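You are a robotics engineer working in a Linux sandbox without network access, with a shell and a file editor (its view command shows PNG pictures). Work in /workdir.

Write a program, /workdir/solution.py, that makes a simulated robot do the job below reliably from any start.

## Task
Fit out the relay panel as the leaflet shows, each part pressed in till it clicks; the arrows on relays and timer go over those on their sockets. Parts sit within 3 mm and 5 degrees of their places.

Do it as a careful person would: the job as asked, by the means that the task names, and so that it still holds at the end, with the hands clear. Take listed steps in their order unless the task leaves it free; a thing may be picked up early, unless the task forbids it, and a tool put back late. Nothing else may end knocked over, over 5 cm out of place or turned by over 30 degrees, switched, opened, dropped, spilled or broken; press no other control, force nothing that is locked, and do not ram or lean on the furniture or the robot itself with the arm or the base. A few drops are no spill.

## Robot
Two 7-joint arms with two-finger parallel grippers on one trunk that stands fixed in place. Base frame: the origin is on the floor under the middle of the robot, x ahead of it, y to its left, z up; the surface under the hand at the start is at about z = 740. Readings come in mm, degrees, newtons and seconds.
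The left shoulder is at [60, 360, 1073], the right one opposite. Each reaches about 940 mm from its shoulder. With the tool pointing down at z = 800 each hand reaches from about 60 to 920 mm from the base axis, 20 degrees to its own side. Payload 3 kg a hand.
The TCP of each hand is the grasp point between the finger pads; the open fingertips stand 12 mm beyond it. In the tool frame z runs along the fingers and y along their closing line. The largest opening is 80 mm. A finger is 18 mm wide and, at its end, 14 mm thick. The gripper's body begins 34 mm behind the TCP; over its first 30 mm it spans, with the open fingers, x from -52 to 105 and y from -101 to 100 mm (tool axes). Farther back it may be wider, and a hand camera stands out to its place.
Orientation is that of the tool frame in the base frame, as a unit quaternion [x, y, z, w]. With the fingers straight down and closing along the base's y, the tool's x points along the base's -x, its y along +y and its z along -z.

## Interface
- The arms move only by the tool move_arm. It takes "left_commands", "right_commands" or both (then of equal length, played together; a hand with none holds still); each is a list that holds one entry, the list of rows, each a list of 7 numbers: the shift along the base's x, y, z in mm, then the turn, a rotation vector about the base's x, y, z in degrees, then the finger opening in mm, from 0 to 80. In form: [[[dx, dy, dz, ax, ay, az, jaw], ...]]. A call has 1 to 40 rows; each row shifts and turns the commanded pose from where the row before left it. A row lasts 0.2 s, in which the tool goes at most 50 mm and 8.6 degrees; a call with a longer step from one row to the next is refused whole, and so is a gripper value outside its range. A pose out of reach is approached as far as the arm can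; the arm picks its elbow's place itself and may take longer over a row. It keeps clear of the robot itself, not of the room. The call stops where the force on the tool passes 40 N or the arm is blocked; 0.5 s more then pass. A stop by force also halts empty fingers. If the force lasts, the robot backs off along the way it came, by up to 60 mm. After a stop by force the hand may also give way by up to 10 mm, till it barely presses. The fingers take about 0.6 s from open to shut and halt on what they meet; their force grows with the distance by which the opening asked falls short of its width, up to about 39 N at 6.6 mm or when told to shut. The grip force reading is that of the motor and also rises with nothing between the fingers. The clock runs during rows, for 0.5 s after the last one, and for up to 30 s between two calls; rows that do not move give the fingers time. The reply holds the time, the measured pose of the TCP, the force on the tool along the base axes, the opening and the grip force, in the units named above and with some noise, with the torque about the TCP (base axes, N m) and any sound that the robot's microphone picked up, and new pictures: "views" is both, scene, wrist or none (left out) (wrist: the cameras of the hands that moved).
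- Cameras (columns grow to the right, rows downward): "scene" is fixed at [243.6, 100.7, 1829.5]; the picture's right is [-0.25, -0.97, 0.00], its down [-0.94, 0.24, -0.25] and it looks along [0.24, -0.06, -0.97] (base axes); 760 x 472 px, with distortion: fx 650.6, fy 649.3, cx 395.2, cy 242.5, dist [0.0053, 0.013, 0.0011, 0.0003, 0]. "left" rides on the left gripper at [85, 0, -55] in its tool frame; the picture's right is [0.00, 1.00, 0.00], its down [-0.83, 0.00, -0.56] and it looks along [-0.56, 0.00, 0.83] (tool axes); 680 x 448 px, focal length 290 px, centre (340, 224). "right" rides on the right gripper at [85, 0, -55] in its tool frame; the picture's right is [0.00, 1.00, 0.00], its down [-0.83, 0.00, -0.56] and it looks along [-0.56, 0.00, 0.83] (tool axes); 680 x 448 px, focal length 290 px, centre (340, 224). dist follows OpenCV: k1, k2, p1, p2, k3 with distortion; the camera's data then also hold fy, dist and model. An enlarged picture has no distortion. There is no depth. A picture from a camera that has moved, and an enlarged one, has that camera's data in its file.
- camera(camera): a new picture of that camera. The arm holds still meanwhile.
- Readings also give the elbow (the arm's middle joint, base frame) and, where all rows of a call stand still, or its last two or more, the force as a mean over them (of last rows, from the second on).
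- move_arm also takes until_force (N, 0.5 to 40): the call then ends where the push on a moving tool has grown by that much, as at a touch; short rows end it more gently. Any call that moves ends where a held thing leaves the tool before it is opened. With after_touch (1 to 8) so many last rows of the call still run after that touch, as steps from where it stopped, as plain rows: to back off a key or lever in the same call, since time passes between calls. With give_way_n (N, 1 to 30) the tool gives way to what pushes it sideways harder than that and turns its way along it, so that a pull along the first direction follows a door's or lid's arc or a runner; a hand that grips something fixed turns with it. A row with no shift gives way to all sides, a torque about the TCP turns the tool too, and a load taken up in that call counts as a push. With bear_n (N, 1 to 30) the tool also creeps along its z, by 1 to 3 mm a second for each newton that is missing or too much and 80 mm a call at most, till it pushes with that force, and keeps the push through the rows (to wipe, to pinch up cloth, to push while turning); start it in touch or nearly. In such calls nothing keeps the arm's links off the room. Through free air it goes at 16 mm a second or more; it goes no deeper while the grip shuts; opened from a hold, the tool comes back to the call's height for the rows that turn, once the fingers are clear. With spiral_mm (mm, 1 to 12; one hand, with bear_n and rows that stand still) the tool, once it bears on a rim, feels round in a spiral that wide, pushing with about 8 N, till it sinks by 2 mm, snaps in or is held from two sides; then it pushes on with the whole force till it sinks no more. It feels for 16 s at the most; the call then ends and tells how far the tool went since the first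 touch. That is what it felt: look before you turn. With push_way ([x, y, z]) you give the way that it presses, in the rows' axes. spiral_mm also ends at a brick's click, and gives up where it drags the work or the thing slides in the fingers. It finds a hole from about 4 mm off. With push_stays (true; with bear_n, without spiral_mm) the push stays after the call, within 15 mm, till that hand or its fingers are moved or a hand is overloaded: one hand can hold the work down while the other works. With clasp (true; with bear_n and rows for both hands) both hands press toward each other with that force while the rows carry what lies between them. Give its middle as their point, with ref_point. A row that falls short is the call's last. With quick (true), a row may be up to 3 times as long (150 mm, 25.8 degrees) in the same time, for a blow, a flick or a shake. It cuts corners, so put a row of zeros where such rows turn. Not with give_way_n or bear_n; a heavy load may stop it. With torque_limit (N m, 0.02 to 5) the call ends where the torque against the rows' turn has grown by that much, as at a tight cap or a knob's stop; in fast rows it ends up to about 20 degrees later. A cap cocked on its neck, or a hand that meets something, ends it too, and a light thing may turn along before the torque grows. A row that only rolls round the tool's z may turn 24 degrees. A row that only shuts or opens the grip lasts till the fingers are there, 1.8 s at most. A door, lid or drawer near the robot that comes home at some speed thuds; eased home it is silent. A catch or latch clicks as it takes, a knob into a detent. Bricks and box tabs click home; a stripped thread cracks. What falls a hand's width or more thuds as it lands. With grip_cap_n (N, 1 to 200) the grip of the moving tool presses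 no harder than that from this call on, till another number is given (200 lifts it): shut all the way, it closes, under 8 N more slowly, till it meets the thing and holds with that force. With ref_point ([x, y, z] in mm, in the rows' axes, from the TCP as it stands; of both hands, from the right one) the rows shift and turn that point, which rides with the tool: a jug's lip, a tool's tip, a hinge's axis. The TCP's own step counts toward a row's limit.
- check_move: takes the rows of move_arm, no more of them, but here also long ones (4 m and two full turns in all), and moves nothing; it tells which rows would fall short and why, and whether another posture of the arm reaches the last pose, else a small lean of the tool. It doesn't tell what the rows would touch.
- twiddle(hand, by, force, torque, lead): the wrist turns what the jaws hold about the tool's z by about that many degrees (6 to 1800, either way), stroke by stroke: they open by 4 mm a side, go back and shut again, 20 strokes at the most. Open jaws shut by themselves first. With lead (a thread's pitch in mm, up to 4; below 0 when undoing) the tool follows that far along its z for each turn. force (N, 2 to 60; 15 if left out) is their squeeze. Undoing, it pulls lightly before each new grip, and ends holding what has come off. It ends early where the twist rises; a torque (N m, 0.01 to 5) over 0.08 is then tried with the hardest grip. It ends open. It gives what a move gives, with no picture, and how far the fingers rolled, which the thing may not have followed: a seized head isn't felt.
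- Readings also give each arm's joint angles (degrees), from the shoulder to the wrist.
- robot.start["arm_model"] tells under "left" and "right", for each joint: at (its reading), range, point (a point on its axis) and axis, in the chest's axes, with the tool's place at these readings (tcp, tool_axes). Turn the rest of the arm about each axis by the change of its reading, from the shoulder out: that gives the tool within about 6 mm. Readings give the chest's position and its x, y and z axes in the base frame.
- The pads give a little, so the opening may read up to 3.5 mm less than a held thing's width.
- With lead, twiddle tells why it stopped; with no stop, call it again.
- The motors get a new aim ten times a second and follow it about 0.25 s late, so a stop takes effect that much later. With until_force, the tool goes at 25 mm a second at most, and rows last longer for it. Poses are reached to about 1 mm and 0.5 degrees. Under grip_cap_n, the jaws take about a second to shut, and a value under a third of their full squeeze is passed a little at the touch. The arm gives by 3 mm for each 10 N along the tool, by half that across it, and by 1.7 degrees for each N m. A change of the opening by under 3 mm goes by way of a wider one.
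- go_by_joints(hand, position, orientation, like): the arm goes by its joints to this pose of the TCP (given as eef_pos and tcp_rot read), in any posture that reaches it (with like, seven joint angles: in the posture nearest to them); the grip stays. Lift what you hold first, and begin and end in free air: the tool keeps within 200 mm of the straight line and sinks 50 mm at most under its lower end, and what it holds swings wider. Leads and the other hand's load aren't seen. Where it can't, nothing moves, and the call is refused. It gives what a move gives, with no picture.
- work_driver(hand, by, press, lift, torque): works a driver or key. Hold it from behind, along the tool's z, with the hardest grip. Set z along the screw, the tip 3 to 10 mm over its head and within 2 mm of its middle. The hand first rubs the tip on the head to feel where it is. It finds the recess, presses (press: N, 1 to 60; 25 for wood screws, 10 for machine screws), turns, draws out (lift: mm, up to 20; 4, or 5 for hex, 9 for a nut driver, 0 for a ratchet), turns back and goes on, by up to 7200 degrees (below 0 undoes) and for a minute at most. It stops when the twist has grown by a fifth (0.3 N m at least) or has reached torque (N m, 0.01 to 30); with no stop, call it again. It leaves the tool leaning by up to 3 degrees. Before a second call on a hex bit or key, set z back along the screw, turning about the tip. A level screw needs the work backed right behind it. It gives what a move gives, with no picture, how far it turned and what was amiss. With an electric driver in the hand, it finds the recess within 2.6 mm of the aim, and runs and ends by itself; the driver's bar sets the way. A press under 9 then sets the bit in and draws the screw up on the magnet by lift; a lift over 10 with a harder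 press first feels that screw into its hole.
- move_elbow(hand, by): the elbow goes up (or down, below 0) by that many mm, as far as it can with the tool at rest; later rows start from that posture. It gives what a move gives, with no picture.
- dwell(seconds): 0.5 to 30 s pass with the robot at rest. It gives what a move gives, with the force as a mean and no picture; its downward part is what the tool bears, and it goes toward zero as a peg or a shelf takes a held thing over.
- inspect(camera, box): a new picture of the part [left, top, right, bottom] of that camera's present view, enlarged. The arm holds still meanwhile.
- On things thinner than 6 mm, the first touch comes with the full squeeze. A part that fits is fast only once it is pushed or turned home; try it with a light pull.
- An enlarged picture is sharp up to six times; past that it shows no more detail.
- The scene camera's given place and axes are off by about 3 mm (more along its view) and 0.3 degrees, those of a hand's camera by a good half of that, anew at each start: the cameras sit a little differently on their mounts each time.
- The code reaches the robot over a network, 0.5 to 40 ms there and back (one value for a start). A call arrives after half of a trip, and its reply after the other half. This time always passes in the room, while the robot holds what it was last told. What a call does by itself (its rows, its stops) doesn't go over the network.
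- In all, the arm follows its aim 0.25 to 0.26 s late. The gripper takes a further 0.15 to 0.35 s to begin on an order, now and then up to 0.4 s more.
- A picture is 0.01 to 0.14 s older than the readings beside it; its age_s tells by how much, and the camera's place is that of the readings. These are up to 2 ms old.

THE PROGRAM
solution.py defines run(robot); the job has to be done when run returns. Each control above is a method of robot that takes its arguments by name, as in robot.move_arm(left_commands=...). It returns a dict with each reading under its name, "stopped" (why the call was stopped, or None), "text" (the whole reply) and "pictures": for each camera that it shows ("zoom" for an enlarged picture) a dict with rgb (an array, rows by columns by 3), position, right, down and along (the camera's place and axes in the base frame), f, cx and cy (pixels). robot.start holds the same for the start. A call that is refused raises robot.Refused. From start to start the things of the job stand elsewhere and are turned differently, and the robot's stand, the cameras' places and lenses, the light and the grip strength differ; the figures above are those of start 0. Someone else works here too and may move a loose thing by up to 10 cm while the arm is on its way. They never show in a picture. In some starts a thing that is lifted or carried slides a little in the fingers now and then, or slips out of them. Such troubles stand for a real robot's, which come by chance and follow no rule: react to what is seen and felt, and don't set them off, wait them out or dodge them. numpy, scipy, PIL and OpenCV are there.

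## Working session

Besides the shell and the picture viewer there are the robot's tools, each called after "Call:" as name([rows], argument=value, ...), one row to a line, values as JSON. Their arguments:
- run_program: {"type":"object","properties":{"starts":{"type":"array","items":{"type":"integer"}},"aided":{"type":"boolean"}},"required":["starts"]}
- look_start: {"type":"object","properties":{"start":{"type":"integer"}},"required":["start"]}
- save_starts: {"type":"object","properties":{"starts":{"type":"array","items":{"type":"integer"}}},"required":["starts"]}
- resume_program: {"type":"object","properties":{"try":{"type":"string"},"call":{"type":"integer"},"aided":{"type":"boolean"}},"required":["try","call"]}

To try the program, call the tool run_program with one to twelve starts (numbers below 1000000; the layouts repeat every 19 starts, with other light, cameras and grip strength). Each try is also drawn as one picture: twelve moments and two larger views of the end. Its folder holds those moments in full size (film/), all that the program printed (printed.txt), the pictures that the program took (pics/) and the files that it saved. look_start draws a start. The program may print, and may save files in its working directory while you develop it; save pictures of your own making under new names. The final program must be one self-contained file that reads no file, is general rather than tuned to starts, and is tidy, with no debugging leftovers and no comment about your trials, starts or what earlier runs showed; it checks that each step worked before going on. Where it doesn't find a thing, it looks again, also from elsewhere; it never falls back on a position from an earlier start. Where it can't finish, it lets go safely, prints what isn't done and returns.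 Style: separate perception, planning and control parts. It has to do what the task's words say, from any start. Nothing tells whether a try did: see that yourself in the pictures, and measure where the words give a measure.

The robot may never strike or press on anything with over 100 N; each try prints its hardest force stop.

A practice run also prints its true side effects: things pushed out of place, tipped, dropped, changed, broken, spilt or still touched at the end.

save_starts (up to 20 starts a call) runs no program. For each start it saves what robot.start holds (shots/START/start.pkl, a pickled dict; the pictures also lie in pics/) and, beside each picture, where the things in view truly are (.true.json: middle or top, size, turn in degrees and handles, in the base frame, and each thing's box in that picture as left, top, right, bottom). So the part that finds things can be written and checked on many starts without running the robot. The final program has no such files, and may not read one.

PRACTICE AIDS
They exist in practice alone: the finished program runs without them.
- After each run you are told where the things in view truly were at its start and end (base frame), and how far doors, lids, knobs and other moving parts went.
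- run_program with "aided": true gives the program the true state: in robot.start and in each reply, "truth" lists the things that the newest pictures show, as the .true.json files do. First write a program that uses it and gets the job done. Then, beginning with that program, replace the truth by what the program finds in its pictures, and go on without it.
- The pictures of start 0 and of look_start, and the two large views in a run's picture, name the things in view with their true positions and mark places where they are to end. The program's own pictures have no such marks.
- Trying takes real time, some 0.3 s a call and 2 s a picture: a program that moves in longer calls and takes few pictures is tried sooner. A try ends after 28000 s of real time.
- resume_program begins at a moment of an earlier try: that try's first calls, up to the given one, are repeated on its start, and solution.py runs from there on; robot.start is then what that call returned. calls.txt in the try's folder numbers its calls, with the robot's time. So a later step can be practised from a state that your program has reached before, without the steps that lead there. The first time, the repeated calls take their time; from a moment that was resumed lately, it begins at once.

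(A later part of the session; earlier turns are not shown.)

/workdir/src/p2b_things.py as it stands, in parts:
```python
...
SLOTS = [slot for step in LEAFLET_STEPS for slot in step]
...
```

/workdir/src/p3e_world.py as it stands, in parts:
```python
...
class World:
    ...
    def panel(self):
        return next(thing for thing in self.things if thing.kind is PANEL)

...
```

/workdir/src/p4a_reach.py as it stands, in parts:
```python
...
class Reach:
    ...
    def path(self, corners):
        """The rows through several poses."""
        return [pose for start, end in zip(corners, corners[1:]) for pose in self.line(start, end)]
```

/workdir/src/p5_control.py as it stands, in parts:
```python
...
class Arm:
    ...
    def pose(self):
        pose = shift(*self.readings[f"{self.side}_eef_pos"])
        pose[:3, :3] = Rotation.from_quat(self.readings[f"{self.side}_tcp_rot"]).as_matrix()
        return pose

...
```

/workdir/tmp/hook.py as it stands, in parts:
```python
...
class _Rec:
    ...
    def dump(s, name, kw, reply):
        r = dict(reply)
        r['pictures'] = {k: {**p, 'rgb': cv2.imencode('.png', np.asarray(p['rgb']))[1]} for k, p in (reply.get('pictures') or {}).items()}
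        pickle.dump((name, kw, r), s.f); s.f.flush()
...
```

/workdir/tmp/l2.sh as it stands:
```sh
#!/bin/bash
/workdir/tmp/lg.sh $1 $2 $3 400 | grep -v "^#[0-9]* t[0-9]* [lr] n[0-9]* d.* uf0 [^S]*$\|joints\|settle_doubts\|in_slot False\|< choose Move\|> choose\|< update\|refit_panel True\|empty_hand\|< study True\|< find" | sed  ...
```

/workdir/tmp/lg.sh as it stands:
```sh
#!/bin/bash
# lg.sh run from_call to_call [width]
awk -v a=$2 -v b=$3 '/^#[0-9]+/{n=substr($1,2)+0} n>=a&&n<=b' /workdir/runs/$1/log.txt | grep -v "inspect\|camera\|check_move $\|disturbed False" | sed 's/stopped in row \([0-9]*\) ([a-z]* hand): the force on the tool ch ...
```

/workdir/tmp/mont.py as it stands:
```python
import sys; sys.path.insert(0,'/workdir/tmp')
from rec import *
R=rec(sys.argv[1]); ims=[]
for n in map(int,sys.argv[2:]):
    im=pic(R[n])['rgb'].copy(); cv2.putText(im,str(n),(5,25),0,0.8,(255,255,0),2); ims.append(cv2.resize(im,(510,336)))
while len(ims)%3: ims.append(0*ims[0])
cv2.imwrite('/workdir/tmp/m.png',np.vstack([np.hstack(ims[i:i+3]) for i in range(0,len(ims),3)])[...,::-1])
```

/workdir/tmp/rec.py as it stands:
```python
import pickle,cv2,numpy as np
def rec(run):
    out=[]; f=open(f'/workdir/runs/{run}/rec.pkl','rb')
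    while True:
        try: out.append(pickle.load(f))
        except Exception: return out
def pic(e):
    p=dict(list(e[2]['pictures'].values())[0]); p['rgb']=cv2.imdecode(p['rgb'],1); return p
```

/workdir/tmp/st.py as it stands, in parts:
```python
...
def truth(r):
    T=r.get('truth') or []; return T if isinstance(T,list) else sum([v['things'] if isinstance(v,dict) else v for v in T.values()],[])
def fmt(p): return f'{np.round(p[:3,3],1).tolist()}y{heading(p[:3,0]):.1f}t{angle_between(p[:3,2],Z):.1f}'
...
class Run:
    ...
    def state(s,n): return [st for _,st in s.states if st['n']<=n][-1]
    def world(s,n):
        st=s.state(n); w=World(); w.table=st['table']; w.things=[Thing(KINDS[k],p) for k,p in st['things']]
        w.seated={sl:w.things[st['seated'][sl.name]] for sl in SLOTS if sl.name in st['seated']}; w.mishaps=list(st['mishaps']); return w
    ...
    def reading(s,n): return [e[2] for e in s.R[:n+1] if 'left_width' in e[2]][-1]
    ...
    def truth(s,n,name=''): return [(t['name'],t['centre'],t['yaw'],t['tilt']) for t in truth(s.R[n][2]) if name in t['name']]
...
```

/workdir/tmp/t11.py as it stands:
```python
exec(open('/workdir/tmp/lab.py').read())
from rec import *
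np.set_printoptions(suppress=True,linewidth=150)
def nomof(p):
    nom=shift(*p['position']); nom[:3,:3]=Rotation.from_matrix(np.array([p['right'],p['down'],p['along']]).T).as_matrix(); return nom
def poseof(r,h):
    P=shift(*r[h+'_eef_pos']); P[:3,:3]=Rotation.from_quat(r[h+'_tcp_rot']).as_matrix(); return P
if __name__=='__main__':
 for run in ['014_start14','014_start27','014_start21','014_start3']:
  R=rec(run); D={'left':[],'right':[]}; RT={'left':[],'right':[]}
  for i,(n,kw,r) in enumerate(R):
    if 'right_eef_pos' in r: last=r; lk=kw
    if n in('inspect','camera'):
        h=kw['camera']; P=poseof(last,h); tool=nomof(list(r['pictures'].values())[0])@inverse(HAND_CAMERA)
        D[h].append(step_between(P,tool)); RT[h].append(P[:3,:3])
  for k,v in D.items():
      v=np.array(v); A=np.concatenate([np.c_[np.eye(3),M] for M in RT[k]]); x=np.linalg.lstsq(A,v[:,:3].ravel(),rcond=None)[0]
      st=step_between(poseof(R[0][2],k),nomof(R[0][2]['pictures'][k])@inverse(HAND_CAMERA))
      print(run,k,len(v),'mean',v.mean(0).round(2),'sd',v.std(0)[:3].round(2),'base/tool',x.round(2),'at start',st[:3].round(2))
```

```bash
cd /workdir; for d in runs/022_* runs/019_*; do echo "$d: $(grep -h '^PRINT' $d/log.txt | grep -v ': home' | sed 's/PRINT //' | tr '\n' '|' | cut -c1-400)"; done
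```

```text
runs/022_start69: middle fuse: things do not lie as they did|back fuse: things do not lie as they did|relay K3: things do not lie as they did|All parts are home.|
runs/022_start70: orange plug X2: the orange plug does not click in|All parts are home.|
runs/022_start71: front fuse: things do not lie as they did|orange plug X2: the hand was stopped on its way|The orange plug is out of the fingers.|All parts are home.|
runs/022_start72: All parts are home.|
runs/022_start73: All parts are home.|
runs/022_start74: front fuse: things do not lie as they did|orange plug X2: the hand met something on its way down|The orange plug is out of the fingers.|orange plug X2: no orange plug is found|orange plug X2: no orange plug is found|orange plug X2: no orange plug is found|orange plug X2: no orange plug is found|orange plug X2: no orange plug is found|orange plug X2: no orange plug is found|orange plug X2: no orang
runs/022_start75: front fuse: the fingers met something above the fuse|relay K3: the hand was stopped on its way|The relay is out of the fingers.|All parts are home.|
runs/022_start76: relay K2: the relay does not click in|relay K2: the hand was stopped on its way|The relay is out of the fingers.|green plug X1: the green plug is not in the fingers|The green plug is out of the fingers.|All parts are home.|
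runs/022_start77: back fuse: things do not lie as they did|All parts are home.|
runs/022_start80: All parts are home.|
runs/022_start81: relay K2: the hand was stopped on its way|The relay is out of the fingers.|All parts are home.|
runs/022_start85: middle fuse: things do not lie as they did|All parts are home.|
runs/019_start38: relay K3: the hand was stopped on its way|green plug X1: the hand was stopped on its way|green plug X1: the green plug is not in the fingers|green plug X1: no way is seen to bring a green plug|All parts are home.|
runs/019_start39: back fuse: things do not lie as they did|All parts are home.|
runs/019_start40: middle fuse: things do not lie as they did|All parts are home.|
runs/019_start41: middle fuse: the fuse does not click in|timer: the hand was stopped on its way|All parts are home.|
runs/019_start42: green plug X1: the hand was stopped on its way|green plug X1: the hand was stopped on its way|green plug X1: the hand met something on its way down|orange plug X2: the hand was stopped on its way|All parts are home.|
runs/019_start43: All parts are home.|
runs/019_start44: All parts are home.|
runs/019_start45: fuse cover: the hand was stopped on its way|relay K1: the hand was stopped on its way|All parts are home.|
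runs/019_start46: front fuse: the hand was stopped on its way|All parts are home.|
runs/019_start47: All parts are home.|
runs/019_start48: fuse cover: the hand was stopped on its way|relay K3: the hand was stopped on its way|green plug X1: the hand was stopped on its way|All parts are home.|
runs/019_start49: fuse cover: the fuse cover is not in the fingers|fuse cover: the hand was stopped on its way|relay K3: the hand was stopped on its way|green plug X1: the hand was stopped on its way|All parts are home.|
```

```bash
cd /workdir; python3 tmp/mont.py 022_start70 591 592 596 597 618 635; sh tmp/l2.sh 022_start76 355 402 200
```

```text
#357 t530 l n3 d[0.0, 0.0, -14.4] uf6 -> [530.6, -10.1, 862.8] F[0.4, 0.4, -1.0] w33.7 
< fit_in_hand S(relay@[522.2, -10.4, 827.8]y-89.4t5.8 c0.62 e0.84)
< choose_for_held Move(relay@[522.2, -10.4, 827.8]y-89.4t5.8 left grasp[-0.0, 5.0, 35.6] lean7.6 w34.0 gap0.0  rel8.0 -> [524.0, -9.4, 787.0]y-89.7t0.0 relay K2 c1.7) 
> press_in
#361 t532 l n2 d[-1.6, 0.8, -3.1] uf4 -> [529.4, -9.3, 860.0] F[0.2, -0.1, -0.6] w33.7 
#362 t533 l n5 d[-0.1, -0.0, -17.1] uf4 -> [529.4, -9.1, 842.6] F[0.1, -0.3, -1.3] w33.7 
< fit_in_hand S(relay@[524.3, -9.7, 806.9]y-89.4t0.2 c0.60 e0.83)
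#365 t535 l n4 d[-0.2, 0.3, -3.1] uf4 -> [528.6, -8.3, 839.0] F[-0.2, 0.5, -0.4] w33.7 
#366 t539 l n29 d[0.0, 0.0, -23.1] uf16 -> [530.1, -9.1, 834.3] F[0.8, 0.9, 2.4] w33.7 STOP18
#367 t543 l n26 d[0.0, 0.0, -20.4] uf22 -> [530.7, -9.2, 834.1] F[0.8, -1.2, 0.8] w33.7 STOP15
#368 t548 l n29 d[0.0, 0.0, -22.6] uf31 -> [532.5, -9.4, 833.4] F[0.1, 0.1, 2.0] w33.7 STOP22
< press_in False 
#369 t550 l n8 d[0.0, 0.0, 22.0] uf20 -> [532.4, -8.9, 855.2] F[-0.3, 0.2, -0.7] w33.7 
#372 t553 l n3 d[0.0, 0.0, -14.4] uf6 -> [529.0, -10.2, 865.0] F[-1.0, -0.5, -0.2] w33.7 
< fit_in_hand S(relay@[528.3, -9.8, 831.8]y-89.4t0.2 c0.53 e0.78)
< choose_for_held Move(relay@[528.3, -9.8, 831.8]y-89.4t0.2 left grasp[0.4, 1.1, 33.1] lean7.6 w34.0 gap0.0  rel8.0 -> [524.0, -9.3, 787.0]y-89.6t0.0 relay K2 c1.7) 
> press_in
#376 t555 l n3 d[-3.8, -0.3, -7.5] uf4 -> [525.5, -10.3, 857.0] F[0.2, -0.4, -0.7] w33.7 
#377 t556 l n5 d[-0.1, 0.2, -17.0] uf4 -> [526.1, -10.7, 839.3] F[-0.4, -0.1, -0.8] w33.7 
< fit_in_hand S(relay@[519.5, -10.6, 804.0]y-89.4t2.0 c0.62 e0.84)
#380 t558 l n4 d[3.4, 0.5, -0.6] uf4 -> [528.9, -9.9, 839.3] F[-0.1, 1.0, -1.3] w33.7 
#381 t562 l n30 d[0.0, 0.0, -23.3] uf17 -> [529.6, -10.1, 834.2] F[0.2, -0.1, 0.0] w33.7 STOP18
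#382 t567 l n26 d[0.0, 0.0, -20.6] uf24 -> [531.4, -9.7, 833.6] F[1.5, 0.8, 2.8] w33.7 STOP19
#383 t573 l n28 d[0.0, 0.0, -22.4] uf29 -> [533.4, -9.8, 825.7] F[1.0, 0.2, 1.7] w33.7 STOP28
< press_in False 
#384 t575 l n8 d[0.0, 0.0, 22.0] uf20 -> [532.2, -10.4, 847.7] F[-1.4, 0.1, -1.0] w33.7 
#387 t579 l n3 d[0.0, 0.0, -14.4] uf6 -> [527.6, -9.3, 864.7] F[0.0, 0.0, -0.4] w33.7 
< fit_in_hand S(relay@[522.3, -9.6, 829.5]y-89.4t0.3 c0.64 e0.83)
< choose_for_held Move(relay@[522.3, -9.6, 829.5]y-89.4t0.3 left grasp[0.1, 5.1, 35.2] lean5.5 w34.0 gap0.0  rel8.0 -> [523.1, -9.4, 787.0]y-89.7t0.0 relay K2 c0.9) 
> press_in
#391 t580 l n2 d[-0.5, -0.0, -5.3] uf4 -> [527.5, -9.4, 860.1] F[0.1, -1.1, -1.1] w33.7 
#392 t582 l n5 d[0.2, -0.0, -17.3] uf4 -> [526.7, -9.9, 842.1] F[0.2, 0.0, -1.6] w33.7 
< fit_in_hand S(relay@[521.4, -10.2, 806.9]y-89.4t0.3 c0.58 e0.83)
#395 t584 l n4 d[0.6, 0.2, -3.0] uf4 -> [527.1, -8.6, 839.6] F[0.3, -1.0, -0.5] w33.7 
#396 t588 l n30 d[0.0, 0.0, -23.4] uf16 -> [528.8, -9.4, 833.7] F[2.7, -0.9, -0.2] w33.7 STOP19
#397 t592 l n26 d[0.0, 0.0, -20.2] uf24 -> [530.7, -9.8, 833.0] F[0.9, 0.4, 1.2] w33.7 STOP19
#398 t597 l n28 d[0.0, 0.0, -21.9] uf31 -> [534.0, -10.2, 825.5] F[-1.6, 0.8, 0.9] w33.7 STOP21
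< press_in False 
#399 t599 l n8 d[0.0, 0.0, 22.0] uf20 -> [533.2, -8.6, 841.7] F[-2.2, 3.5, -15.6] w33.7 
PRINT relay K2: the relay does not click in
#402 t604 l n12 d[0.0, 0.0, 12.0] uf5 -> [533.8, -7.6, 852.8] F[-1.0, 2.5, -16.0] w33.7 STOP12
> let_go
```

View /workdir/tmp/m.png

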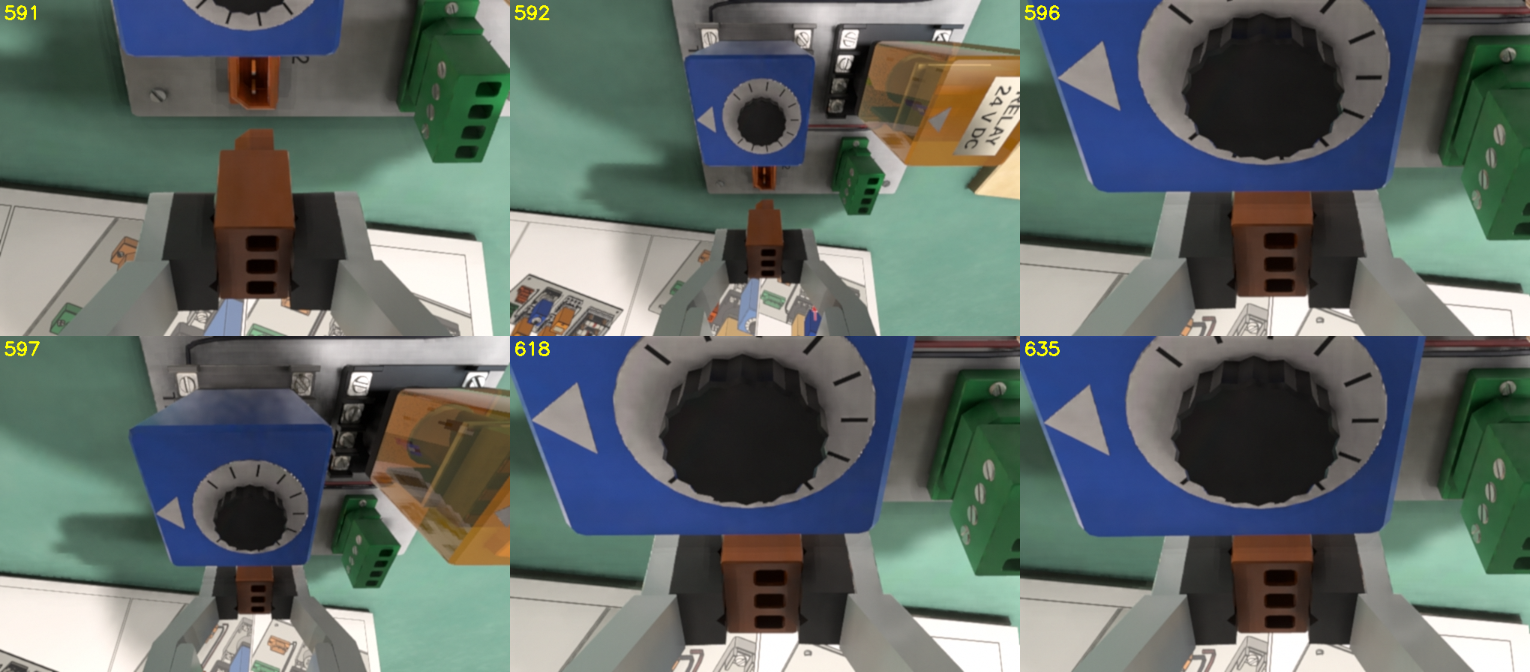

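```bash
cd /workdir; cat > tmp/a1.py <<'E'
exec(open('/workdir/tmp/st.py').read())
r=Run('022_start76')
for n in (358,363,373,378,388,393):
    print(n, r.R[n][0], [t for t in r.truth(n) if ('relay' in t[0] or 'panel' in t[0]) ])
w=r.world(350); print(fmt(w.panel.pose)); print([ (s.name,fmt(w.panel.pose@s.seat)) for s in SLOTS[4:7]])
E
OMP_NUM_THREADS=1 python3 tmp/a1.py; grep -n "refit_panel" runs/022_start76/log.txt | sed -n 1,60p | cut -c1-120; sh tmp/lg.sh 022_start76 335 357 220;  python3 tmp/mont.py 022_start76 358 359 363 364 378 393
```

```text
358 inspect [('relay panel', [490.0, 44.0, 759.0], -90.0, 0), ('amber relay', [549.0, -102.0, 770.0], 178.0, 90), ('amber relay', [524.0, 55.0, 787.0], -90.0, 0), ('amber relay', [523.0, -10.0, 828.0], -89.0, 13), ('relay board', [474.0, -240.0, 752.0], -90.0, 0), ('relay panel leaflet', [814.0, -5.0, 873.0], -110.0, 0)]
363 inspect [('relay panel', [490.0, 44.0, 759.0], -90.0, 0), ('amber relay', [549.0, -102.0, 770.0], 178.0, 90), ('amber relay', [524.0, 55.0, 787.0], -90.0, 0), ('amber relay', [525.0, -9.0, 807.0], -89.0, 7), ('relay board', [474.0, -240.0, 752.0], -90.0, 0), ('relay panel leaflet', [814.0, -5.0, 873.0], -110.0, 0)]
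373 inspect [('relay panel', [490.0, 44.0, 759.0], -90.0, 0), ('amber relay', [549.0, -102.0, 770.0], 178.0, 90), ('amber relay', [524.0, 55.0, 787.0], -90.0, 0), ('amber relay', [523.0, -10.0, 830.0], -90.0, 9), ('relay board', [474.0, -240.0, 752.0], -90.0, 0), ('relay panel leaflet', [814.0, -5.0, 873.0], -110.0, 0)]
378 inspect [('relay panel', [490.0, 44.0, 759.0], -90.0, 0), ('amber relay', [549.0, -102.0, 770.0], 178.0, 90), ('amber relay', [524.0, 55.0, 787.0], -90.0, 0), ('amber relay', [520.0, -10.0, 804.0], -90.0, 9), ('relay board', [474.0, -240.0, 752.0], -90.0, 0), ('relay panel leaflet', [814.0, -5.0, 873.0], -110.0, 0)]
388 inspect [('relay panel', [489.0, 45.0, 759.0], -90.0, 0), ('amber relay', [548.0, -102.0, 770.0], 178.0, 90), ('amber relay', [523.0, 55.0, 787.0], -90.0, 0), ('amber relay', [523.0, -9.0, 830.0], -89.0, 7), ('relay board', [474.0, -240.0, 752.0], -90.0, 0), ('relay panel leaflet', [814.0, -5.0, 873.0], -110.0, 0)]
393 inspect [('relay panel', [489.0, 45.0, 759.0], -90.0, 0), ('amber relay', [548.0, -102.0, 770.0], 178.0, 90), ('amber relay', [523.0, 55.0, 787.0], -90.0, 0), ('amber relay', [522.0, -10.0, 807.0], -89.0, 7), ('relay board', [474.0, -240.0, 752.0], -90.0, 0), ('relay panel leaflet', [814.0, -5.0, 873.0], -110.0, 0)]
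[490.1, 44.6, 740.0]y-89.5t0.0
[('relay K1', '[524.0, 54.9, 787.0]y-89.5t0.0'), ('relay K2', '[524.6, -9.1, 787.0]y-89.5t0.0'), ('relay K3', '[456.1, 54.3, 787.0]y-89.5t0.0')]
150:< refit_panel True panel@[490.0, 44.1, 740.0]y-89.5t0.0 [0.5s]
160:< refit_panel True panel@[489.8, 44.3, 740.0]y-89.5t0.0 [0.5s]
218:< refit_panel True panel@[488.9, 44.8, 740.0]y-89.9t0.0 [0.3s]
228:< refit_panel True panel@[488.9, 44.7, 740.0]y-89.9t0.0 [0.1s]
333:< refit_panel True panel@[489.5, 44.2, 740.0]y-89.4t0.0 [0.4s]
343:< refit_panel True panel@[489.6, 44.4, 740.0]y-89.5t0.0 [0.3s]
396:< refit_panel True panel@[490.0, 44.1, 740.0]y-89.6t0.0 [0.2s]
406:< refit_panel True panel@[490.1, 44.3, 740.0]y-89.6t0.0 [0.4s]
457:< refit_panel True panel@[489.6, 44.5, 740.0]y-89.5t0.0 [0.2s]
467:< refit_panel True panel@[490.1, 44.6, 740.0]y-89.5t0.0 [0.2s]
519:< refit_panel True panel@[489.6, 44.7, 740.0]y-89.6t0.0 [0.1s]
529:< refit_panel True panel@[489.5, 44.4, 740.0]y-89.6t0.0 [0.1s]
540:< refit_panel True panel@[489.7, 44.4, 740.0]y-89.7t0.0 [0.2s]
550:< refit_panel True panel@[489.6, 44.5, 740.0]y-89.6t0.0 [0.1s]
563:< refit_panel True panel@[489.6, 44.4, 740.0]y-89.6t0.0 [0.3s]
573:< refit_panel True panel@[489.4, 44.4, 740.0]y-89.6t0.0 [0.3s]
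586:< refit_panel True panel@[488.8, 44.5, 740.0]y-89.7t0.0 [0.4s]
596:< refit_panel True panel@[489.0, 44.6, 740.0]y-89.8t0.0 [0.5s]
846:< refit_panel True panel@[489.6, 43.6, 740.0]y-89.8t0.0 [0.3s]
856:< refit_panel True panel@[489.3, 43.2, 740.0]y-89.8t0.0 [0.2s]
1007:< refit_panel True panel@[489.5, 43.4, 740.0]y-90.0t0.0 [0.2s]
1017:< refit_panel True panel@[489.5, 43.3, 740.0]y-90.0t0.0 [0.1s]
1069:< refit_panel True panel@[489.2, 43.6, 740.0]y-90.0t0.0 [0.1s]
1079:< refit_panel True panel@[489.5, 43.6, 740.0]y-90.1t0.0 [0.2s]
1136:< refit_panel True panel@[489.5, 44.2, 740.0]y-90.5t0.0 [0.1s]
1224:< refit_panel True panel@[488.9, 43.6, 740.0]y-90.0t0.0 [0.1s]
1234:< refit_panel True panel@[488.5, 43.6, 740.0]y-89.9t0.0 [0.1s]
1286:< refit_panel True panel@[489.1, 44.0, 740.0]y-90.1t0.0 [0.1s]
1296:< refit_panel True panel@[489.0, 43.6, 740.0]y-90.0t0.0 [0.1s]
#335 t498 l n2 d[-0.2, -0.1, -5.0] uf5 -> [367.9, -358.4, 835.6] F[0.0, -0.1, 0.2] w49.9 
#336 t500 l n6 d[-0.0, -0.1, -22.0] uf5 -> [368.3, -357.8, 813.7] F[0.6, -0.1, 0.0] w49.9 
#337 t502 l n8 d[-0.1, -0.3, -15.0] uf5 -> [367.5, -359.0, 798.4] F[-0.4, 0.7, -0.4] w49.9 
#338 t504 l n3 d[0.0, 0.0, 0.0] uf0 -> [367.1, -358.2, 798.3] F[0.5, -0.6, 1.0] w33.6 
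#339 t506 l n8 d[0.0, 0.0, 22.0] uf20 -> [367.7, -358.7, 819.9] F[0.3, 0.3, -1.7] w33.6 
#340 t510 l n17 d[61.7, 136.7, 50.1] uf0 -> [428.8, -221.8, 871.1] F[-0.7, -0.3, -0.1] w33.6 
#341 joints l -> [429.1, -222.3, 870.8] [57.6, 38.1, 0.0, 93.5, -0.1, 48.4, -35.2] None
#342 t515 l n14 d[48.0, 106.4, -0.0] uf0 -> [477.9, -116.1, 870.4] F[0.1, -0.1, -1.2] w33.7 
#343 t518 l n14 d[48.0, 106.4, -0.0] uf0 -> [524.4, -9.4, 869.8] F[1.0, -0.7, -0.4] w33.7 
#344 t519 l n3 d[0.0, 0.0, -14.4] uf6 -> [524.8, -9.6, 857.0] F[0.4, 0.5, -0.4] w33.7 
< fit_in_hand S(relay@[530.6, -8.7, 830.1]y-89.7t6.4 c0.38 e0.78) from [524.0, -9.7, 829.9]y-89.7t0.1 [0.1s]
< refit_panel True panel@[489.6, 44.7, 740.0]y-89.6t0.0 [0.1s]
> choose_for_held relay K2
< choose_for_held Move(relay@[530.6, -8.7, 830.1]y-89.7t6.4 left grasp[1.0, -2.7, 27.3] lean6.3 w34.0 gap0.0  rel8.0 -> [524.0, -9.1, 787.0]y-89.6t0.0 relay K2 c1.2)  [1.1s]
#348 t521 l n4 d[0.0, 0.0, 14.9] uf0 -> [524.9, -9.9, 870.0] F[-0.3, -0.7, -0.6] w33.7 
#349 t523 l n5 d[-4.0, -0.9, -0.5] uf0 -> [520.2, -10.0, 869.9] F[0.0, 0.1, -0.7] w33.7 
#350 t524 l n3 d[0.0, 0.0, -14.4] uf6 -> [521.0, -11.3, 855.1] F[0.3, -0.3, -1.5] w33.7 
< fit_in_hand S(relay@[519.1, -10.7, 821.1]y-89.7t7.4 c0.62 e0.77) from [524.2, -10.4, 828.0]y-89.7t0.2 [0.1s]
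< refit_panel True panel@[489.5, 44.4, 740.0]y-89.6t0.0 [0.1s]
> choose_for_held relay K2
< choose_for_held Move(relay@[519.1, -10.7, 821.1]y-89.7t7.4 left grasp[0.8, 6.7, 33.7] lean13.5 w34.0 gap0.0  rel8.0 -> [523.9, -9.3, 787.0]y-89.6t0.0 relay K2 c4.9)  [0.9s]
#354 t526 l n4 d[0.0, 0.0, 22.8] uf0 -> [520.8, -11.1, 879.5] F[0.6, -0.6, -0.6] w33.7 
#355 joints l -> [521.3, -10.6, 878.9] [38.0, 24.5, 0.0, 114.1, 5.0, 46.4, -145.4] None
#356 t529 l n5 d[9.4, 0.4, -1.6] uf0 -> [530.4, -10.5, 877.3] F[-0.1, 0.2, 0.1] w33.7 
#357 t530 l n3 d[0.0, 0.0, -14.4] uf6 -> [530.6, -10.1, 862.8] F[0.4, 0.4, -1.0] w33.7 
```

View /workdir/tmp/m.png

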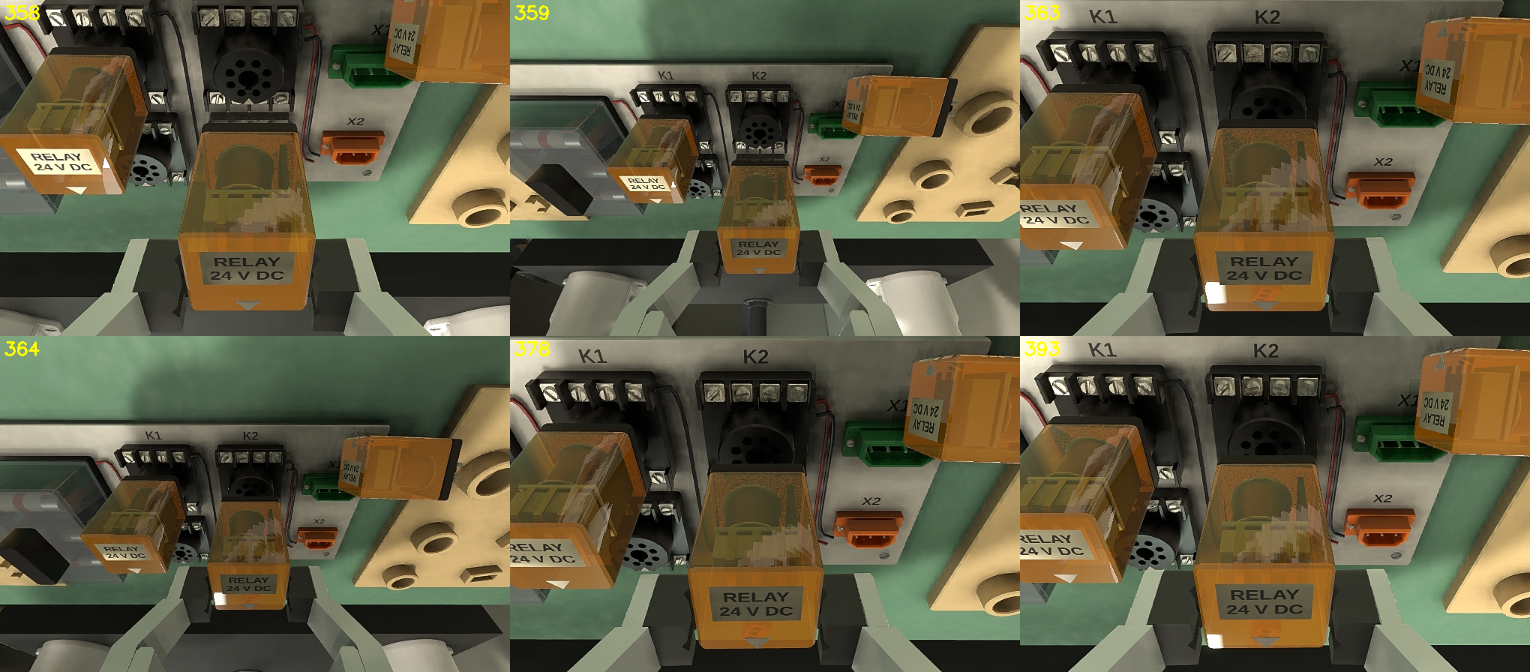

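```bash
cd /workdir; cat tmp/rec.py; cat tmp/t11.py | head -40; ls runs | tr '\n' ' ' | cut -c1-3000; df -h /workdir | tail -1
```

```text
import pickle,cv2,numpy as np
def rec(run):
    out=[]; f=open(f'/workdir/runs/{run}/rec.pkl','rb')
    while True:
        try: out.append(pickle.load(f))
        except Exception: return out
def pic(e):
    p=dict(list(e[2]['pictures'].values())[0]); p['rgb']=cv2.imdecode(p['rgb'],1); return p
exec(open('/workdir/tmp/lab.py').read())
from rec import *
np.set_printoptions(suppress=True,linewidth=150)
def nomof(p):
    nom=shift(*p['position']); nom[:3,:3]=Rotation.from_matrix(np.array([p['right'],p['down'],p['along']]).T).as_matrix(); return nom
def poseof(r,h):
    P=shift(*r[h+'_eef_pos']); P[:3,:3]=Rotation.from_quat(r[h+'_tcp_rot']).as_matrix(); return P
if __name__=='__main__':
 for run in ['014_start14','014_start27','014_start21','014_start3']:
  R=rec(run); D={'left':[],'right':[]}; RT={'left':[],'right':[]}
  for i,(n,kw,r) in enumerate(R):
    if 'right_eef_pos' in r: last=r; lk=kw
    if n in('inspect','camera'):
        h=kw['camera']; P=poseof(last,h); tool=nomof(list(r['pictures'].values())[0])@inverse(HAND_CAMERA)
        D[h].append(step_between(P,tool)); RT[h].append(P[:3,:3])
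  for k,v in D.items():
      v=np.array(v); A=np.concatenate([np.c_[np.eye(3),M] for M in RT[k]]); x=np.linalg.lstsq(A,v[:,:3].ravel(),rcond=None)[0]
      st=step_between(poseof(R[0][2],k),nomof(R[0][2]['pictures'][k])@inverse(HAND_CAMERA))
      print(run,k,len(v),'mean',v.mean(0).round(2),'sd',v.std(0)[:3].round(2),'base/tool',x.round(2),'at start',st[:3].round(2))
002_start1 003_start1 004_start4 005_start4 006_start4 007_start0 007_start14 007_start3 008_start20 008_start21 008_start23 008_start24 008_start25 008_start26 008_start27 008_start9 009_start10 009_start11 009_start12 009_start13 009_start15 009_start16 009_start17 009_start18 010_start0 010_start3 011_start21 011_start27 012_start21 013_start18 013_start20 014_start14 014_start21 014_start27 014_start3 015_start0 015_start14 015_start20 015_start21 015_start25 015_start3 016_start0 018_start12 018_start13 018_start15 018_start16 018_start17 018_start18 019_start38 019_start39 019_start40 019_start41 019_start42 019_start43 019_start44 019_start45 019_start46 019_start47 019_start48 019_start49 021_start50 021_start51 021_start52 021_start53 021_start54 021_start55 021_start56 021_start57 021_start58 021_start59 021_start60 021_start61 022_start69 022_start70 022_start71 022_start72 022_start73 022_start74 022_start75 022_start76 022_start77 022_start80 022_start81 022_start85 
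/dev/vda        252G   11G   71G  13% /
```

```bash
cd /workdir; cat > tmp/a2.py <<'E'
exec(open('/workdir/tmp/st.py').read())
import re,glob,os
NAMES={'relay':'amber relay','timer':'timer','fuse':'fuse','fuse cover':'cover','green plug':'green','orange plug':'orange'}
out=[]
for d in sorted(glob.glob('/workdir/runs/019_*')+glob.glob('/workdir/runs/02[12]_*')):
    run=os.path.basename(d); r=Run(run); last=None; ins=None
    for l in open(d+'/log.txt'):
        m=re.match(r'#(\d+) (\w+)',l)
        if m and m[2]=='inspect': ins=int(m[1])
        m=re.match(r'< fit_in_hand S\((.*)@(\[.*?\])y(\S+)t(\S+) c(\S+) e(\S+)\) from (\[.*?\])y(\S+)t(\S+)',l)
        if m:
            kind=m[1]; p=np.array(eval(m[2])); p0=np.array(eval(m[7]))
            T=[t for t in truth(r.R[ins][2]) if NAMES[kind] in t['name'] and 'board' not in t['name'] and (kind!='fuse' or 'cover' not in t['name'])]
            if not T: continue
            t=min(T,key=lambda t:np.linalg.norm(np.array(t['centre'])-p0))
            st=r.state(ins); h=r.R[ins][1]['camera']; rd=r.reading(ins)
            out.append(dict(run=run,n=ins,kind=kind,p=p,yaw=float(m[3]),tilt=float(m[4]),c=float(m[5]),e=float(m[6]),p0=p0,yaw0=float(m[8]),tilt0=float(m[9]),truth=t,pic=r.R[ins][2]['pictures']['zoom'],pic2=r.R[ins+1][2]['pictures'] if r.R[ins+1][0]=='camera' else None,width=rd[h+'_width'],tone=st['tones'][h],mount=st['mounts'][h],offset=st['offsets'][h],things=st['things']))
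pickle.dump(out,open('/workdir/tmp/inhand.pkl','wb'))
for k in NAMES:
    S=[o for o in out if o['kind']==k]
    dp=np.array([o['p']-o['truth']['centre'] for o in S]); dt=np.array([o['tilt']-o['truth']['tilt'] for o in S])
    bad=[o for o,a,b in zip(S,dp,dt) if np.linalg.norm(a[:2])>2.2 or abs(b)>3.5]
    print(k,len(S),'dp sd',dp.std(0).round(2),'bad',len(bad))
    for o in bad: print('   ',o['run'],o['n'],(o['p']-o['truth']['centre']).round(1),'tilt',o['tilt'],o['truth']['tilt'],'from',(o['p0']-o['truth']['centre']).round(1),o['tilt0'],'c',o['c'],'e',o['e'])
E
OMP_NUM_THREADS=1 python3 tmp/a2.py
```

```text
relay 241 dp sd [0.66 0.47 0.78] bad 9
    019_start44 404 [0.9 1.2 0.8] tilt 90.1 86 from [-1.3  0.1 -0.1] 90.1 c 0.8 e 0.63
    021_start58 637 [ 0.  -0.6 -0.6] tilt 3.7 0 from [ 0.   0.1 -1.3] 0.2 c 0.74 e 0.95
    022_start76 345 [5.6 1.3 9.1] tilt 6.4 1 from [-1.   0.3  8.9] 0.1 c 0.38 e 0.78
    022_start76 358 [-0.8 -0.4 -0.2] tilt 5.8 13 from [1.2 0.4 1. ] 0.2 c 0.62 e 0.84
    022_start76 363 [-0.7 -0.7 -0.1] tilt 0.2 7 from [-0.8 -0.5 -0.2] 0.2 c 0.6 e 0.83
    022_start76 373 [5.3 0.2 1.8] tilt 0.2 9 from [ 1.5 -0.4 -0.6] 0.2 c 0.53 e 0.78
    022_start76 378 [-0.5 -0.6  0. ] tilt 2.0 9 from [ 4.7 -0.3  2. ] 0.1 c 0.62 e 0.84
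    022_start76 388 [-0.7 -0.6 -0.5] tilt 0.3 7 from [-0.7 -0.5 -0.7] 0.3 c 0.64 e 0.83
    022_start76 393 [-0.6 -0.2 -0.1] tilt 0.3 7 from [-0.6 -0.2 -0.1] 0.3 c 0.58 e 0.83
timer 65 dp sd [0.57 3.99 6.96] bad 2
    019_start49 655 [ 2.2 -6.1  7.2] tilt 5.0 0 from [ 0.9 -1.   3.9] 0.3 c 0.61 e 0.79
    021_start57 896 [ 2.2 31.4 55.6] tilt 16.3 0 from [ 1.3 -0.2 41.4] 0.2 c -0.03 e 0.63
fuse 250 dp sd [0.63 1.02 1.41] bad 106
    019_start39 214 [ 0.3 -0.1  0.1] tilt 0.2 75 from [-0.4  0.3 -0.6] 0.2 c 0.43 e 0.94
    019_start39 219 [-0.4 -0.6  0.2] tilt 0.1 75 from [-0.4 -0.5  0.2] 0.1 c 0.55 e 0.93
    019_start39 259 [ 0.2 -0.1  0.1] tilt 0.1 23 from [-0.2  0.2 -0.2] 0.1 c 0.54 e 0.96
    019_start39 295 [ 0.4  0.2 -0.2] tilt 0.2 25 from [ 0.4 -0.1 -0.5] 0.2 c -0.1 e 0.89
    019_start39 300 [ 0.4  0.7 -0.1] tilt 0.1 24 from [ 0.6  0.6 -0.2] 0.1 c 0.23 e 0.92
    019_start40 148 [-0.5 -0.1  0.5] tilt 0.4 32 from [-0.3 -0.2  0.4] 0.4 c 0.42 e 0.98
    019_start40 153 [0.2 0.4 0.2] tilt 0.1 32 from [0.2 0.5 0.4] 0.1 c 0.42 e 0.99
    019_start41 102 [0.  4.8 7.9] tilt 7.7 1 from [-0.1 -0.4  4. ] 0.2 c 0.07 e 0.81
    019_start41 108 [ 0.3  4.9 11.1] tilt 0.2 7 from [0.6 3.8 9.3] 0.2 c 0.06 e 0.77
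    019_start41 127 [-1.1  3.3  8.3] tilt 7.0 12 from [-0.8  1.1  8.8] 0.2 c 0.03 e 0.82
    019_start41 133 [-0.6  4.3  8.3] tilt 0.3 5 from [-0.5  3.6  7.4] 0.3 c 0.05 e 0.81
    019_start41 239 [ 0.1  0.5 -0.5] tilt 0.2 48 from [-0.1  1.8 -0.7] 0.2 c 0.52 e 0.95
    019_start41 244 [-0.2  0.4 -0.4] tilt 0.2 48 from [-0.1  0.8 -0.7] 0.2 c 0.61 e 0.94
    019_start43 180 [-0.4 -0.2  0. ] tilt 0.0 113 from [ 0.1 -0.9 -1. ] 0.0 c 0.52 e 0.91
    019_start43 215 [-0.4  0.6  0.2] tilt 0.4 114 from [ 0.  -0.2 -0.5] 0.4 c 0.14 e 0.96
    019_start43 220 [0.3 1.  0.9] tilt 0.2 114 from [0.3 1.1 0.9] 0.2 c 0.21 e 0.97
    019_start44 149 [-0.1 -0.3 -0.1] tilt 0.1 22 from [ 0.3 -0.2 -0.7] 0.1 c 0.5 e 0.96
    019_start44 154 [ 0.1  0.2 -0.1] tilt 0.1 22 from [0.  0.1 0. ] 0.1 c 0.64 e 0.99
    019_start45 139 [-0.3  0.5  0.4] tilt 0.1 6 from [-0.1  0.5 -0.2] 0.1 c 0.29 e 0.99
    019_start45 144 [-0.1 -0.1  0.1] tilt 0.1 6 from [0.  0.  0.2] 0.1 c 0.33 e 0.98
    019_start46 225 [ 0.8  0.5 -0.2] tilt 0.1 33 from [ 1.1  0.3 -0.5] 0.1 c 0.74 e 0.93
    019_start46 260 [ 0.3  0.  -0.1] tilt 0.4 6 from [0.3 0.9 0.2] 0.4 c 0.41 e 0.97
    019_start46 265 [-0.1  0.2  0.1] tilt 0.2 6 from [-0.1  0.  -0.1] 0.2 c 0.43 e 0.98
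    019_start47 185 [0.  0.2 0.5] tilt 0.2 8 from [ 0.   0.2 -0.1] 0.2 c 0.37 e 0.96
    019_start47 190 [-0.5  0.3  0.8] tilt 0.4 8 from [-0.5  0.1  0.7] 0.4 c 0.33 e 0.97
    019_start49 111 [ 0.1  0.3 -0.2] tilt 0.4 4 from [ 0.1  0.2 -0.3] 0.4 c 0.42 e 0.99
    019_start49 145 [ 0.  -0.4 -0.1] tilt 0.4 89 from [-0.3  0.2  0.7] 0.4 c 0.41 e 0.99
    019_start49 150 [ 0.2 -0.4  0. ] tilt 0.4 89 from [ 0.2 -0.3  0. ] 0.4 c 0.41 e 0.99
    021_start50 157 [0.1 5.1 4.4] tilt 0.0 45 from [ 0.1 -0.1  5.5] 0.0 c 0.12 e 0.78
    021_start50 166 [-0.2  8.1  2. ] tilt 0.1 45 from [0.1 5.4 3.7] 0.1 c 0.09 e 0.83
    021_start50 173 [3.9 6.1 2.4] tilt 0.1 45 from [4.3 6.7 2. ] 0.1 c 0.18 e 0.8
    021_start50 207 [-0.3 -0.6  0.2] tilt 0.1 46 from [-0.2 -0.5  0.3] 0.1 c 0.67 e 0.96
    021_start50 212 [-0.4 -0.6 -0.6] tilt 0.1 46 from [-0.4 -0.7 -0.5] 0.1 c 0.71 e 0.97
    021_start50 345 [0.5 0.  0.1] tilt 0.1 163 from [-0.4  0.6  0.9] 0.1 c 0.77 e 0.94
    021_start50 381 [0.1 0.8 0.2] tilt 0.1 168 from [ 0.2  0.1 -1. ] 0.1 c 0.38 e 0.97
    021_start50 386 [0.4 1.  0.4] tilt 0.1 168 from [0.4 1.  0.4] 0.1 c 0.36 e 0.98
    021_start50 446 [ 0.   0.2 -0.4] tilt 0.3 45 from [-0.3  0.1  0.3] 0.3 c 0.46 e 0.91
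    021_start50 482 [ 0.3  0.4 -0.4] tilt 0.3 43 from [0.3 1.7 1. ] 0.3 c 0.43 e 0.96
    021_start50 487 [-0.2  0.6 -0.4] tilt 0.3 44 from [-0.2  0.4 -0.5] 0.3 c 0.38 e 0.98
    021_start51 244 [0.3 0.2 0. ] tilt 0.0 162 from [0.3 0.7 0.2] 0.0 c 0.85 e 0.94
    021_start51 284 [-0.5 -0.2  0. ] tilt 0.3 171 from [-0.2  0.  -0.2] 0.3 c 0.18 e 0.96
    021_start51 289 [ 0.2 -0.5 -0.2] tilt 0.3 171 from [ 0.2 -0.5 -0.2] 0.3 c 0.26 e 0.97
    021_start52 157 [0.  0.  0.1] tilt 0.3 69 from [ 0.2  0.1 -0.3] 0.3 c 0.64 e 0.95
    021_start52 162 [0.1 0.2 0.6] tilt 0.2 69 from [0.2 0.2 0.5] 0.2 c 0.67 e 0.96
    021_start52 453 [ 0.3 -0.5  0.3] tilt 0.4 143 from [ 0.6 -0.4  0.4] 0.4 c 0.59 e 0.93
    021_start52 489 [-0.3 -0.2  0.1] tilt 0.1 72 from [ 0.  -0.1  0. ] 0.1 c 0.62 e 0.98
    021_start52 494 [0.  0.1 0.1] tilt 0.1 72 from [0.  0.1 0.1] 0.1 c 0.71 e 0.99
    021_start54 147 [-0.1 -0.9  0.5] tilt 2.3 45 from [ 0.  -0.2  1.4] 0.1 c 0.1 e 0.98
    021_start54 183 [ 0.3 -0.5  0. ] tilt 0.3 45 from [ 0.4 -0.4  1.5] 0.3 c 0.39 e 0.97
    021_start54 188 [ 0.  -0.6  0.2] tilt 0.5 46 from [ 0.  -0.7  0.2] 0.5 c 0.43 e 0.98
    021_start55 144 [ 1.1 -0.7  0.1] tilt 0.2 149 from [ 0.4 -0.3  0.7] 0.2 c 0.64 e 0.94
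    021_start55 149 [ 0.   0.  -0.1] tilt 0.2 149 from [ 0.3 -0.2 -0.4] 0.2 c 0.67 e 0.95
    021_start56 219 [ 0.  -0.5 -0.4] tilt 0.3 135 from [-0.2 -0.2 -0.7] 0.3 c 0.52 e 0.93
    021_start56 343 [-0.8 -0.8  0. ] tilt 0.4 24 from [0.1 0.3 0.4] 0.4 c 0.1 e 0.98
    021_start56 377 [-0.4  0.6 -0.2] tilt 0.3 22 from [-0.3  0.5  0.9] 0.3 c 0.3 e 0.98
    021_start56 382 [0.1 0.7 0.2] tilt 0.3 22 from [0.1 0.5 0.1] 0.3 c 0.31 e 0.99
    021_start57 153 [-0.6 -1.4 -0.3] tilt 0.2 5 from [-0.4 -0.9 -0.9] 0.2 c 0.38 e 0.97
    021_start57 158 [-0.7 -1.2  0. ] tilt 0.3 5 from [-0.7 -1.1  0. ] 0.3 c 0.44 e 0.97
    021_start57 292 [-0.2 -0.6 -1. ] tilt 0.2 47 from [ 1.  -0.9 -0.2] 0.2 c 0.33 e 0.98
    021_start57 368 [-0.5 -0.4 -0.6] tilt 0.1 76 from [ 0.   0.1 -0.8] 0.1 c 0.26 e 0.98
    021_start57 406 [-0.1 -0.1 -0.1] tilt 0.2 20 from [ 0.3 -0.2 -0.5] 0.2 c 0.35 e 0.97
    021_start57 411 [-0.7  0.  -0.2] tilt 0.2 20 from [-0.7 -0.2 -0.3] 0.2 c 0.41 e 0.98
    021_start58 287 [ 0.3  0.3 -0.2] tilt 0.3 20 from [-0.1  0.2 -0.8] 0.3 c 0.67 e 0.95
    021_start58 324 [-0.4  0.1  0. ] tilt 0.2 19 from [ 1.  -0.1 -1.9] 0.2 c 0.24 e 0.97
    021_start58 329 [-1.1  0.2  0.1] tilt 0.3 20 from [-1.1  0.2  0. ] 0.3 c 0.21 e 0.98
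    021_start59 143 [-0.5 -1.5 -0.6] tilt 0.4 86 from [-0.1 -0.5 -0.5] 0.4 c 0.07 e 0.96
    021_start59 224 [ 0.1 -0.4  0.1] tilt 0.3 72 from [ 0.  -0.1 -0.3] 0.3 c 0.39 e 0.97
    021_start59 229 [ 0.5  0.7 -0.2] tilt 0.3 72 from [ 0.5  0.5 -0.3] 0.3 c 0.29 e 0.98
    021_start60 313 [ 0.1  0.1 -0.6] tilt 0.1 44 from [ 0.1  0.  -1.1] 0.1 c 0.32 e 0.98
    021_start60 318 [0.5 0.7 0.3] tilt 0.1 44 from [0.5 0.5 0.2] 0.1 c 0.31 e 0.99
    021_start61 155 [ 0.  -0.8  0.4] tilt 0.3 20 from [ 0.  -0.5 -0.4] 0.3 c 0.7 e 0.93
    021_start61 160 [ 0.  -0.7  0.3] tilt 0.4 20 from [ 0.  -0.4  0.1] 0.4 c 0.63 e 0.94
    021_start61 286 [ 0.4 -0.9 -0.8] tilt 0.1 52 from [-0.1  0.  -0.5] 0.1 c 0.62 e 0.88
    021_start61 323 [-0.3  0.5 -0.2] tilt 0.2 6 from [ 0.3 -1.1 -1.7] 0.2 c 0.28 e 0.93
    021_start61 328 [0.  0.3 0. ] tilt 0.2 6 from [ 0.   0.2 -0.1] 0.2 c 0.28 e 0.96
    022_start69 146 [0.2 0.1 0.3] tilt 0.2 44 from [ 0.4  0.5 -0.2] 0.2 c 0.58 e 0.9
    022_start69 151 [ 0.2 -1.3  0.3] tilt 0.2 44 from [ 0.2 -1.1  0.1] 0.2 c 0.7 e 0.9
    022_start70 192 [-2.6 -0.6  5.7] tilt 10.0 1 from [ 0.  -0.2  3.8] 0.4 c 0.04 e 0.73
    022_start70 198 [-1.5 -0.1  5.4] tilt 0.3 9 from [-1.3 -0.4  5.2] 0.3 c 0.01 e 0.77
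    022_start71 150 [-2.2  0.3  1.3] tilt 0.7 68 from [-0.8  0.1  0.8] 0.7 c 0.64 e 0.93
    022_start71 155 [-3.2 -0.2  1.8] tilt 0.5 67 from [-2.3 -0.3  1.3] 0.5 c 0.65 e 0.94
    022_start71 266 [ 0.5 -0.2 -0.3] tilt 0.3 98 from [ 0.3  0.4 -1.3] 0.3 c 0.7 e 0.92
    022_start71 301 [ 0.1 -0.5 -0.1] tilt 0.3 42 from [ 0.3 -0.5 -0.1] 0.3 c 0.31 e 0.94
    022_start71 306 [ 0.1 -0.1  0.1] tilt 0.3 42 from [ 0.1 -0.1  0.1] 0.3 c 0.31 e 0.96
    022_start73 181 [ 0.3 -0.1  0. ] tilt 0.2 4 from [ 0.2 -0.5 -0.7] 0.2 c 0.21 e 0.92
    022_start73 186 [0.1 0.1 0.2] tilt 0.2 4 from [ 0.1 -0.1  0. ] 0.2 c 0.22 e 0.93
    022_start74 159 [0.5 1.  0.2] tilt 0.1 5 from [-0.8  0.7  0.1] 0.1 c 0.32 e 0.91
    022_start74 164 [0.9 0.6 0.5] tilt 0.0 5 from [1.1 0.6 0.3] 0.0 c 0.54 e 0.94
    022_start75 254 [-1.3 -0.8  0.3] tilt 0.2 21 from [-0.3 -0.6 -0.1] 0.2 c 0.7 e 0.92
    022_start75 290 [ 1.5  0.7 -0.1] tilt 0.4 21 from [ 0.6  0.3 -1.2] 0.4 c 0.25 e 0.91
    022_start75 295 [0.6 1.3 0. ] tilt 0.3 22 from [ 0.7  0.8 -0.5] 0.3 c 0.28 e 0.92
    022_start76 150 [-0.8 -0.4 -0.2] tilt 0.1 6 from [-0.5 -0.3 -0.4] 0.1 c 0.32 e 0.9
    022_start76 155 [0.  0.1 0.3] tilt 0.1 6 from [0.  0.1 0.3] 0.1 c 0.46 e 0.92
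    022_start77 107 [-0.2  0.5  0.6] tilt 0.2 4 from [-0.5  0.3  0. ] 0.2 c 0.24 e 0.93
    022_start77 112 [ 0.2 -0.2  0.4] tilt 0.2 4 from [ 0.3 -0.2  0.3] 0.2 c 0.27 e 0.94
    022_start77 220 [ 0.4 -0.6 -0.3] tilt 0.2 104 from [-0.1  0.  -0.2] 0.2 c 0.62 e 0.92
    022_start77 255 [-0.7  0.5  0.7] tilt 0.5 158 from [-0.8  0.3  0.6] 0.5 c 0.2 e 0.95
    022_start77 260 [0.  0.1 0.9] tilt 0.1 159 from [0.  0.  0.9] 0.1 c 0.19 e 0.95
    022_start77 298 [ 0.  -0.2 -0.4] tilt 0.2 21 from [-0.2  0.2 -0.5] 0.2 c 0.6 e 0.93
    022_start77 334 [-0.4  0.5  0.3] tilt 0.3 23 from [-0.2  0.3 -0.7] 0.3 c 0.27 e 0.93
    022_start77 339 [-0.1  0.1  0.9] tilt 0.2 24 from [0.  0.1 0.8] 0.2 c 0.27 e 0.92
    022_start81 254 [ 0.2  0.7 -0.5] tilt 0.4 112 from [ 0.3  0.8 -0.5] 0.4 c 0.33 e 0.86
    022_start81 288 [ 0.  -0.1  0.1] tilt 0.2 112 from [ 0.  -0.1  1.1] 0.2 c 0.33 e 0.94
    022_start81 293 [0.5 0.2 1. ] tilt 0.3 112 from [0.5 0.  0.8] 0.3 c 0.38 e 0.95
    022_start85 231 [-0.4  0.4 -0.4] tilt 0.2 4 from [-0.4 -0.4 -1.2] 0.2 c 0.28 e 0.96
    022_start85 236 [-0.1  0.1  0.7] tilt 0.3 5 from [-0.1  0.   0.7] 0.3 c 0.28 e 0.95
fuse cover 62 dp sd [0.39 0.41 0.37] bad 0
green plug 78 dp sd [0.66 1.32 1.14] bad 2
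    019_start39 610 [ 3.  -1.  -2.6] tilt 0.1 13 from [ 1.7 -0.1 -0.5] 0.1 c 0.84 e 0.93
    019_start47 522 [-1.8 -9.7  8.8] tilt 37.4 0 from [-0.4 -0.9 -0.5] 0.1 c 0.22 e 0.79
orange plug 88 dp sd [2.93 3.71 1.92] bad 9
    019_start42 950 [  1.9 -17.8 -10.1] tilt 6.4 0 from [-0.2 -1.1 -0.9] 0.1 c 0.39 e 0.66
    019_start42 967 [-0.3 -2.5 -1.1] tilt 0.2 1 from [-0.4 -1.2 -0.4] 0.2 c 0.27 e 0.79
    021_start57 1139 [  0.8 -13.2  -2.9] tilt 26.9 0 from [ 0.3 -1.  -0.8] 0.2 c 0.56 e 0.63
    021_start57 1146 [  1.9 -23.7  -0.7] tilt 51.4 27 from [  0.5 -12.6   3.4] 0.2 c 0.04 e 0.57
    021_start57 1206 [-0.3 -9.8  0. ] tilt 16.2 0 from [-0.5 -0.9 -0.7] 0.2 c 0.23 e 0.72
    022_start70 596 [ 8.4  2.7 -4.6] tilt 2.7 0 from [ 0.9  1.3 -0.3] 0.2 c 0.36 e 0.73
    022_start70 618 [ 18.5   4.1 -10.3] tilt 6.2 0 from [ 1.7  1.  -1. ] 0.1 c 0.41 e 0.63
    022_start70 635 [ 18.7   5.3 -10.7] tilt 6.4 0 from [ 1.5  0.4 -0.9] 0.2 c 0.39 e 0.63
    022_start80 612 [ 0.6 -2.2 -1.8] tilt 0.3 0 from [ 0.5 -1.  -1.1] 0.3 c 0.27 e 0.73
```

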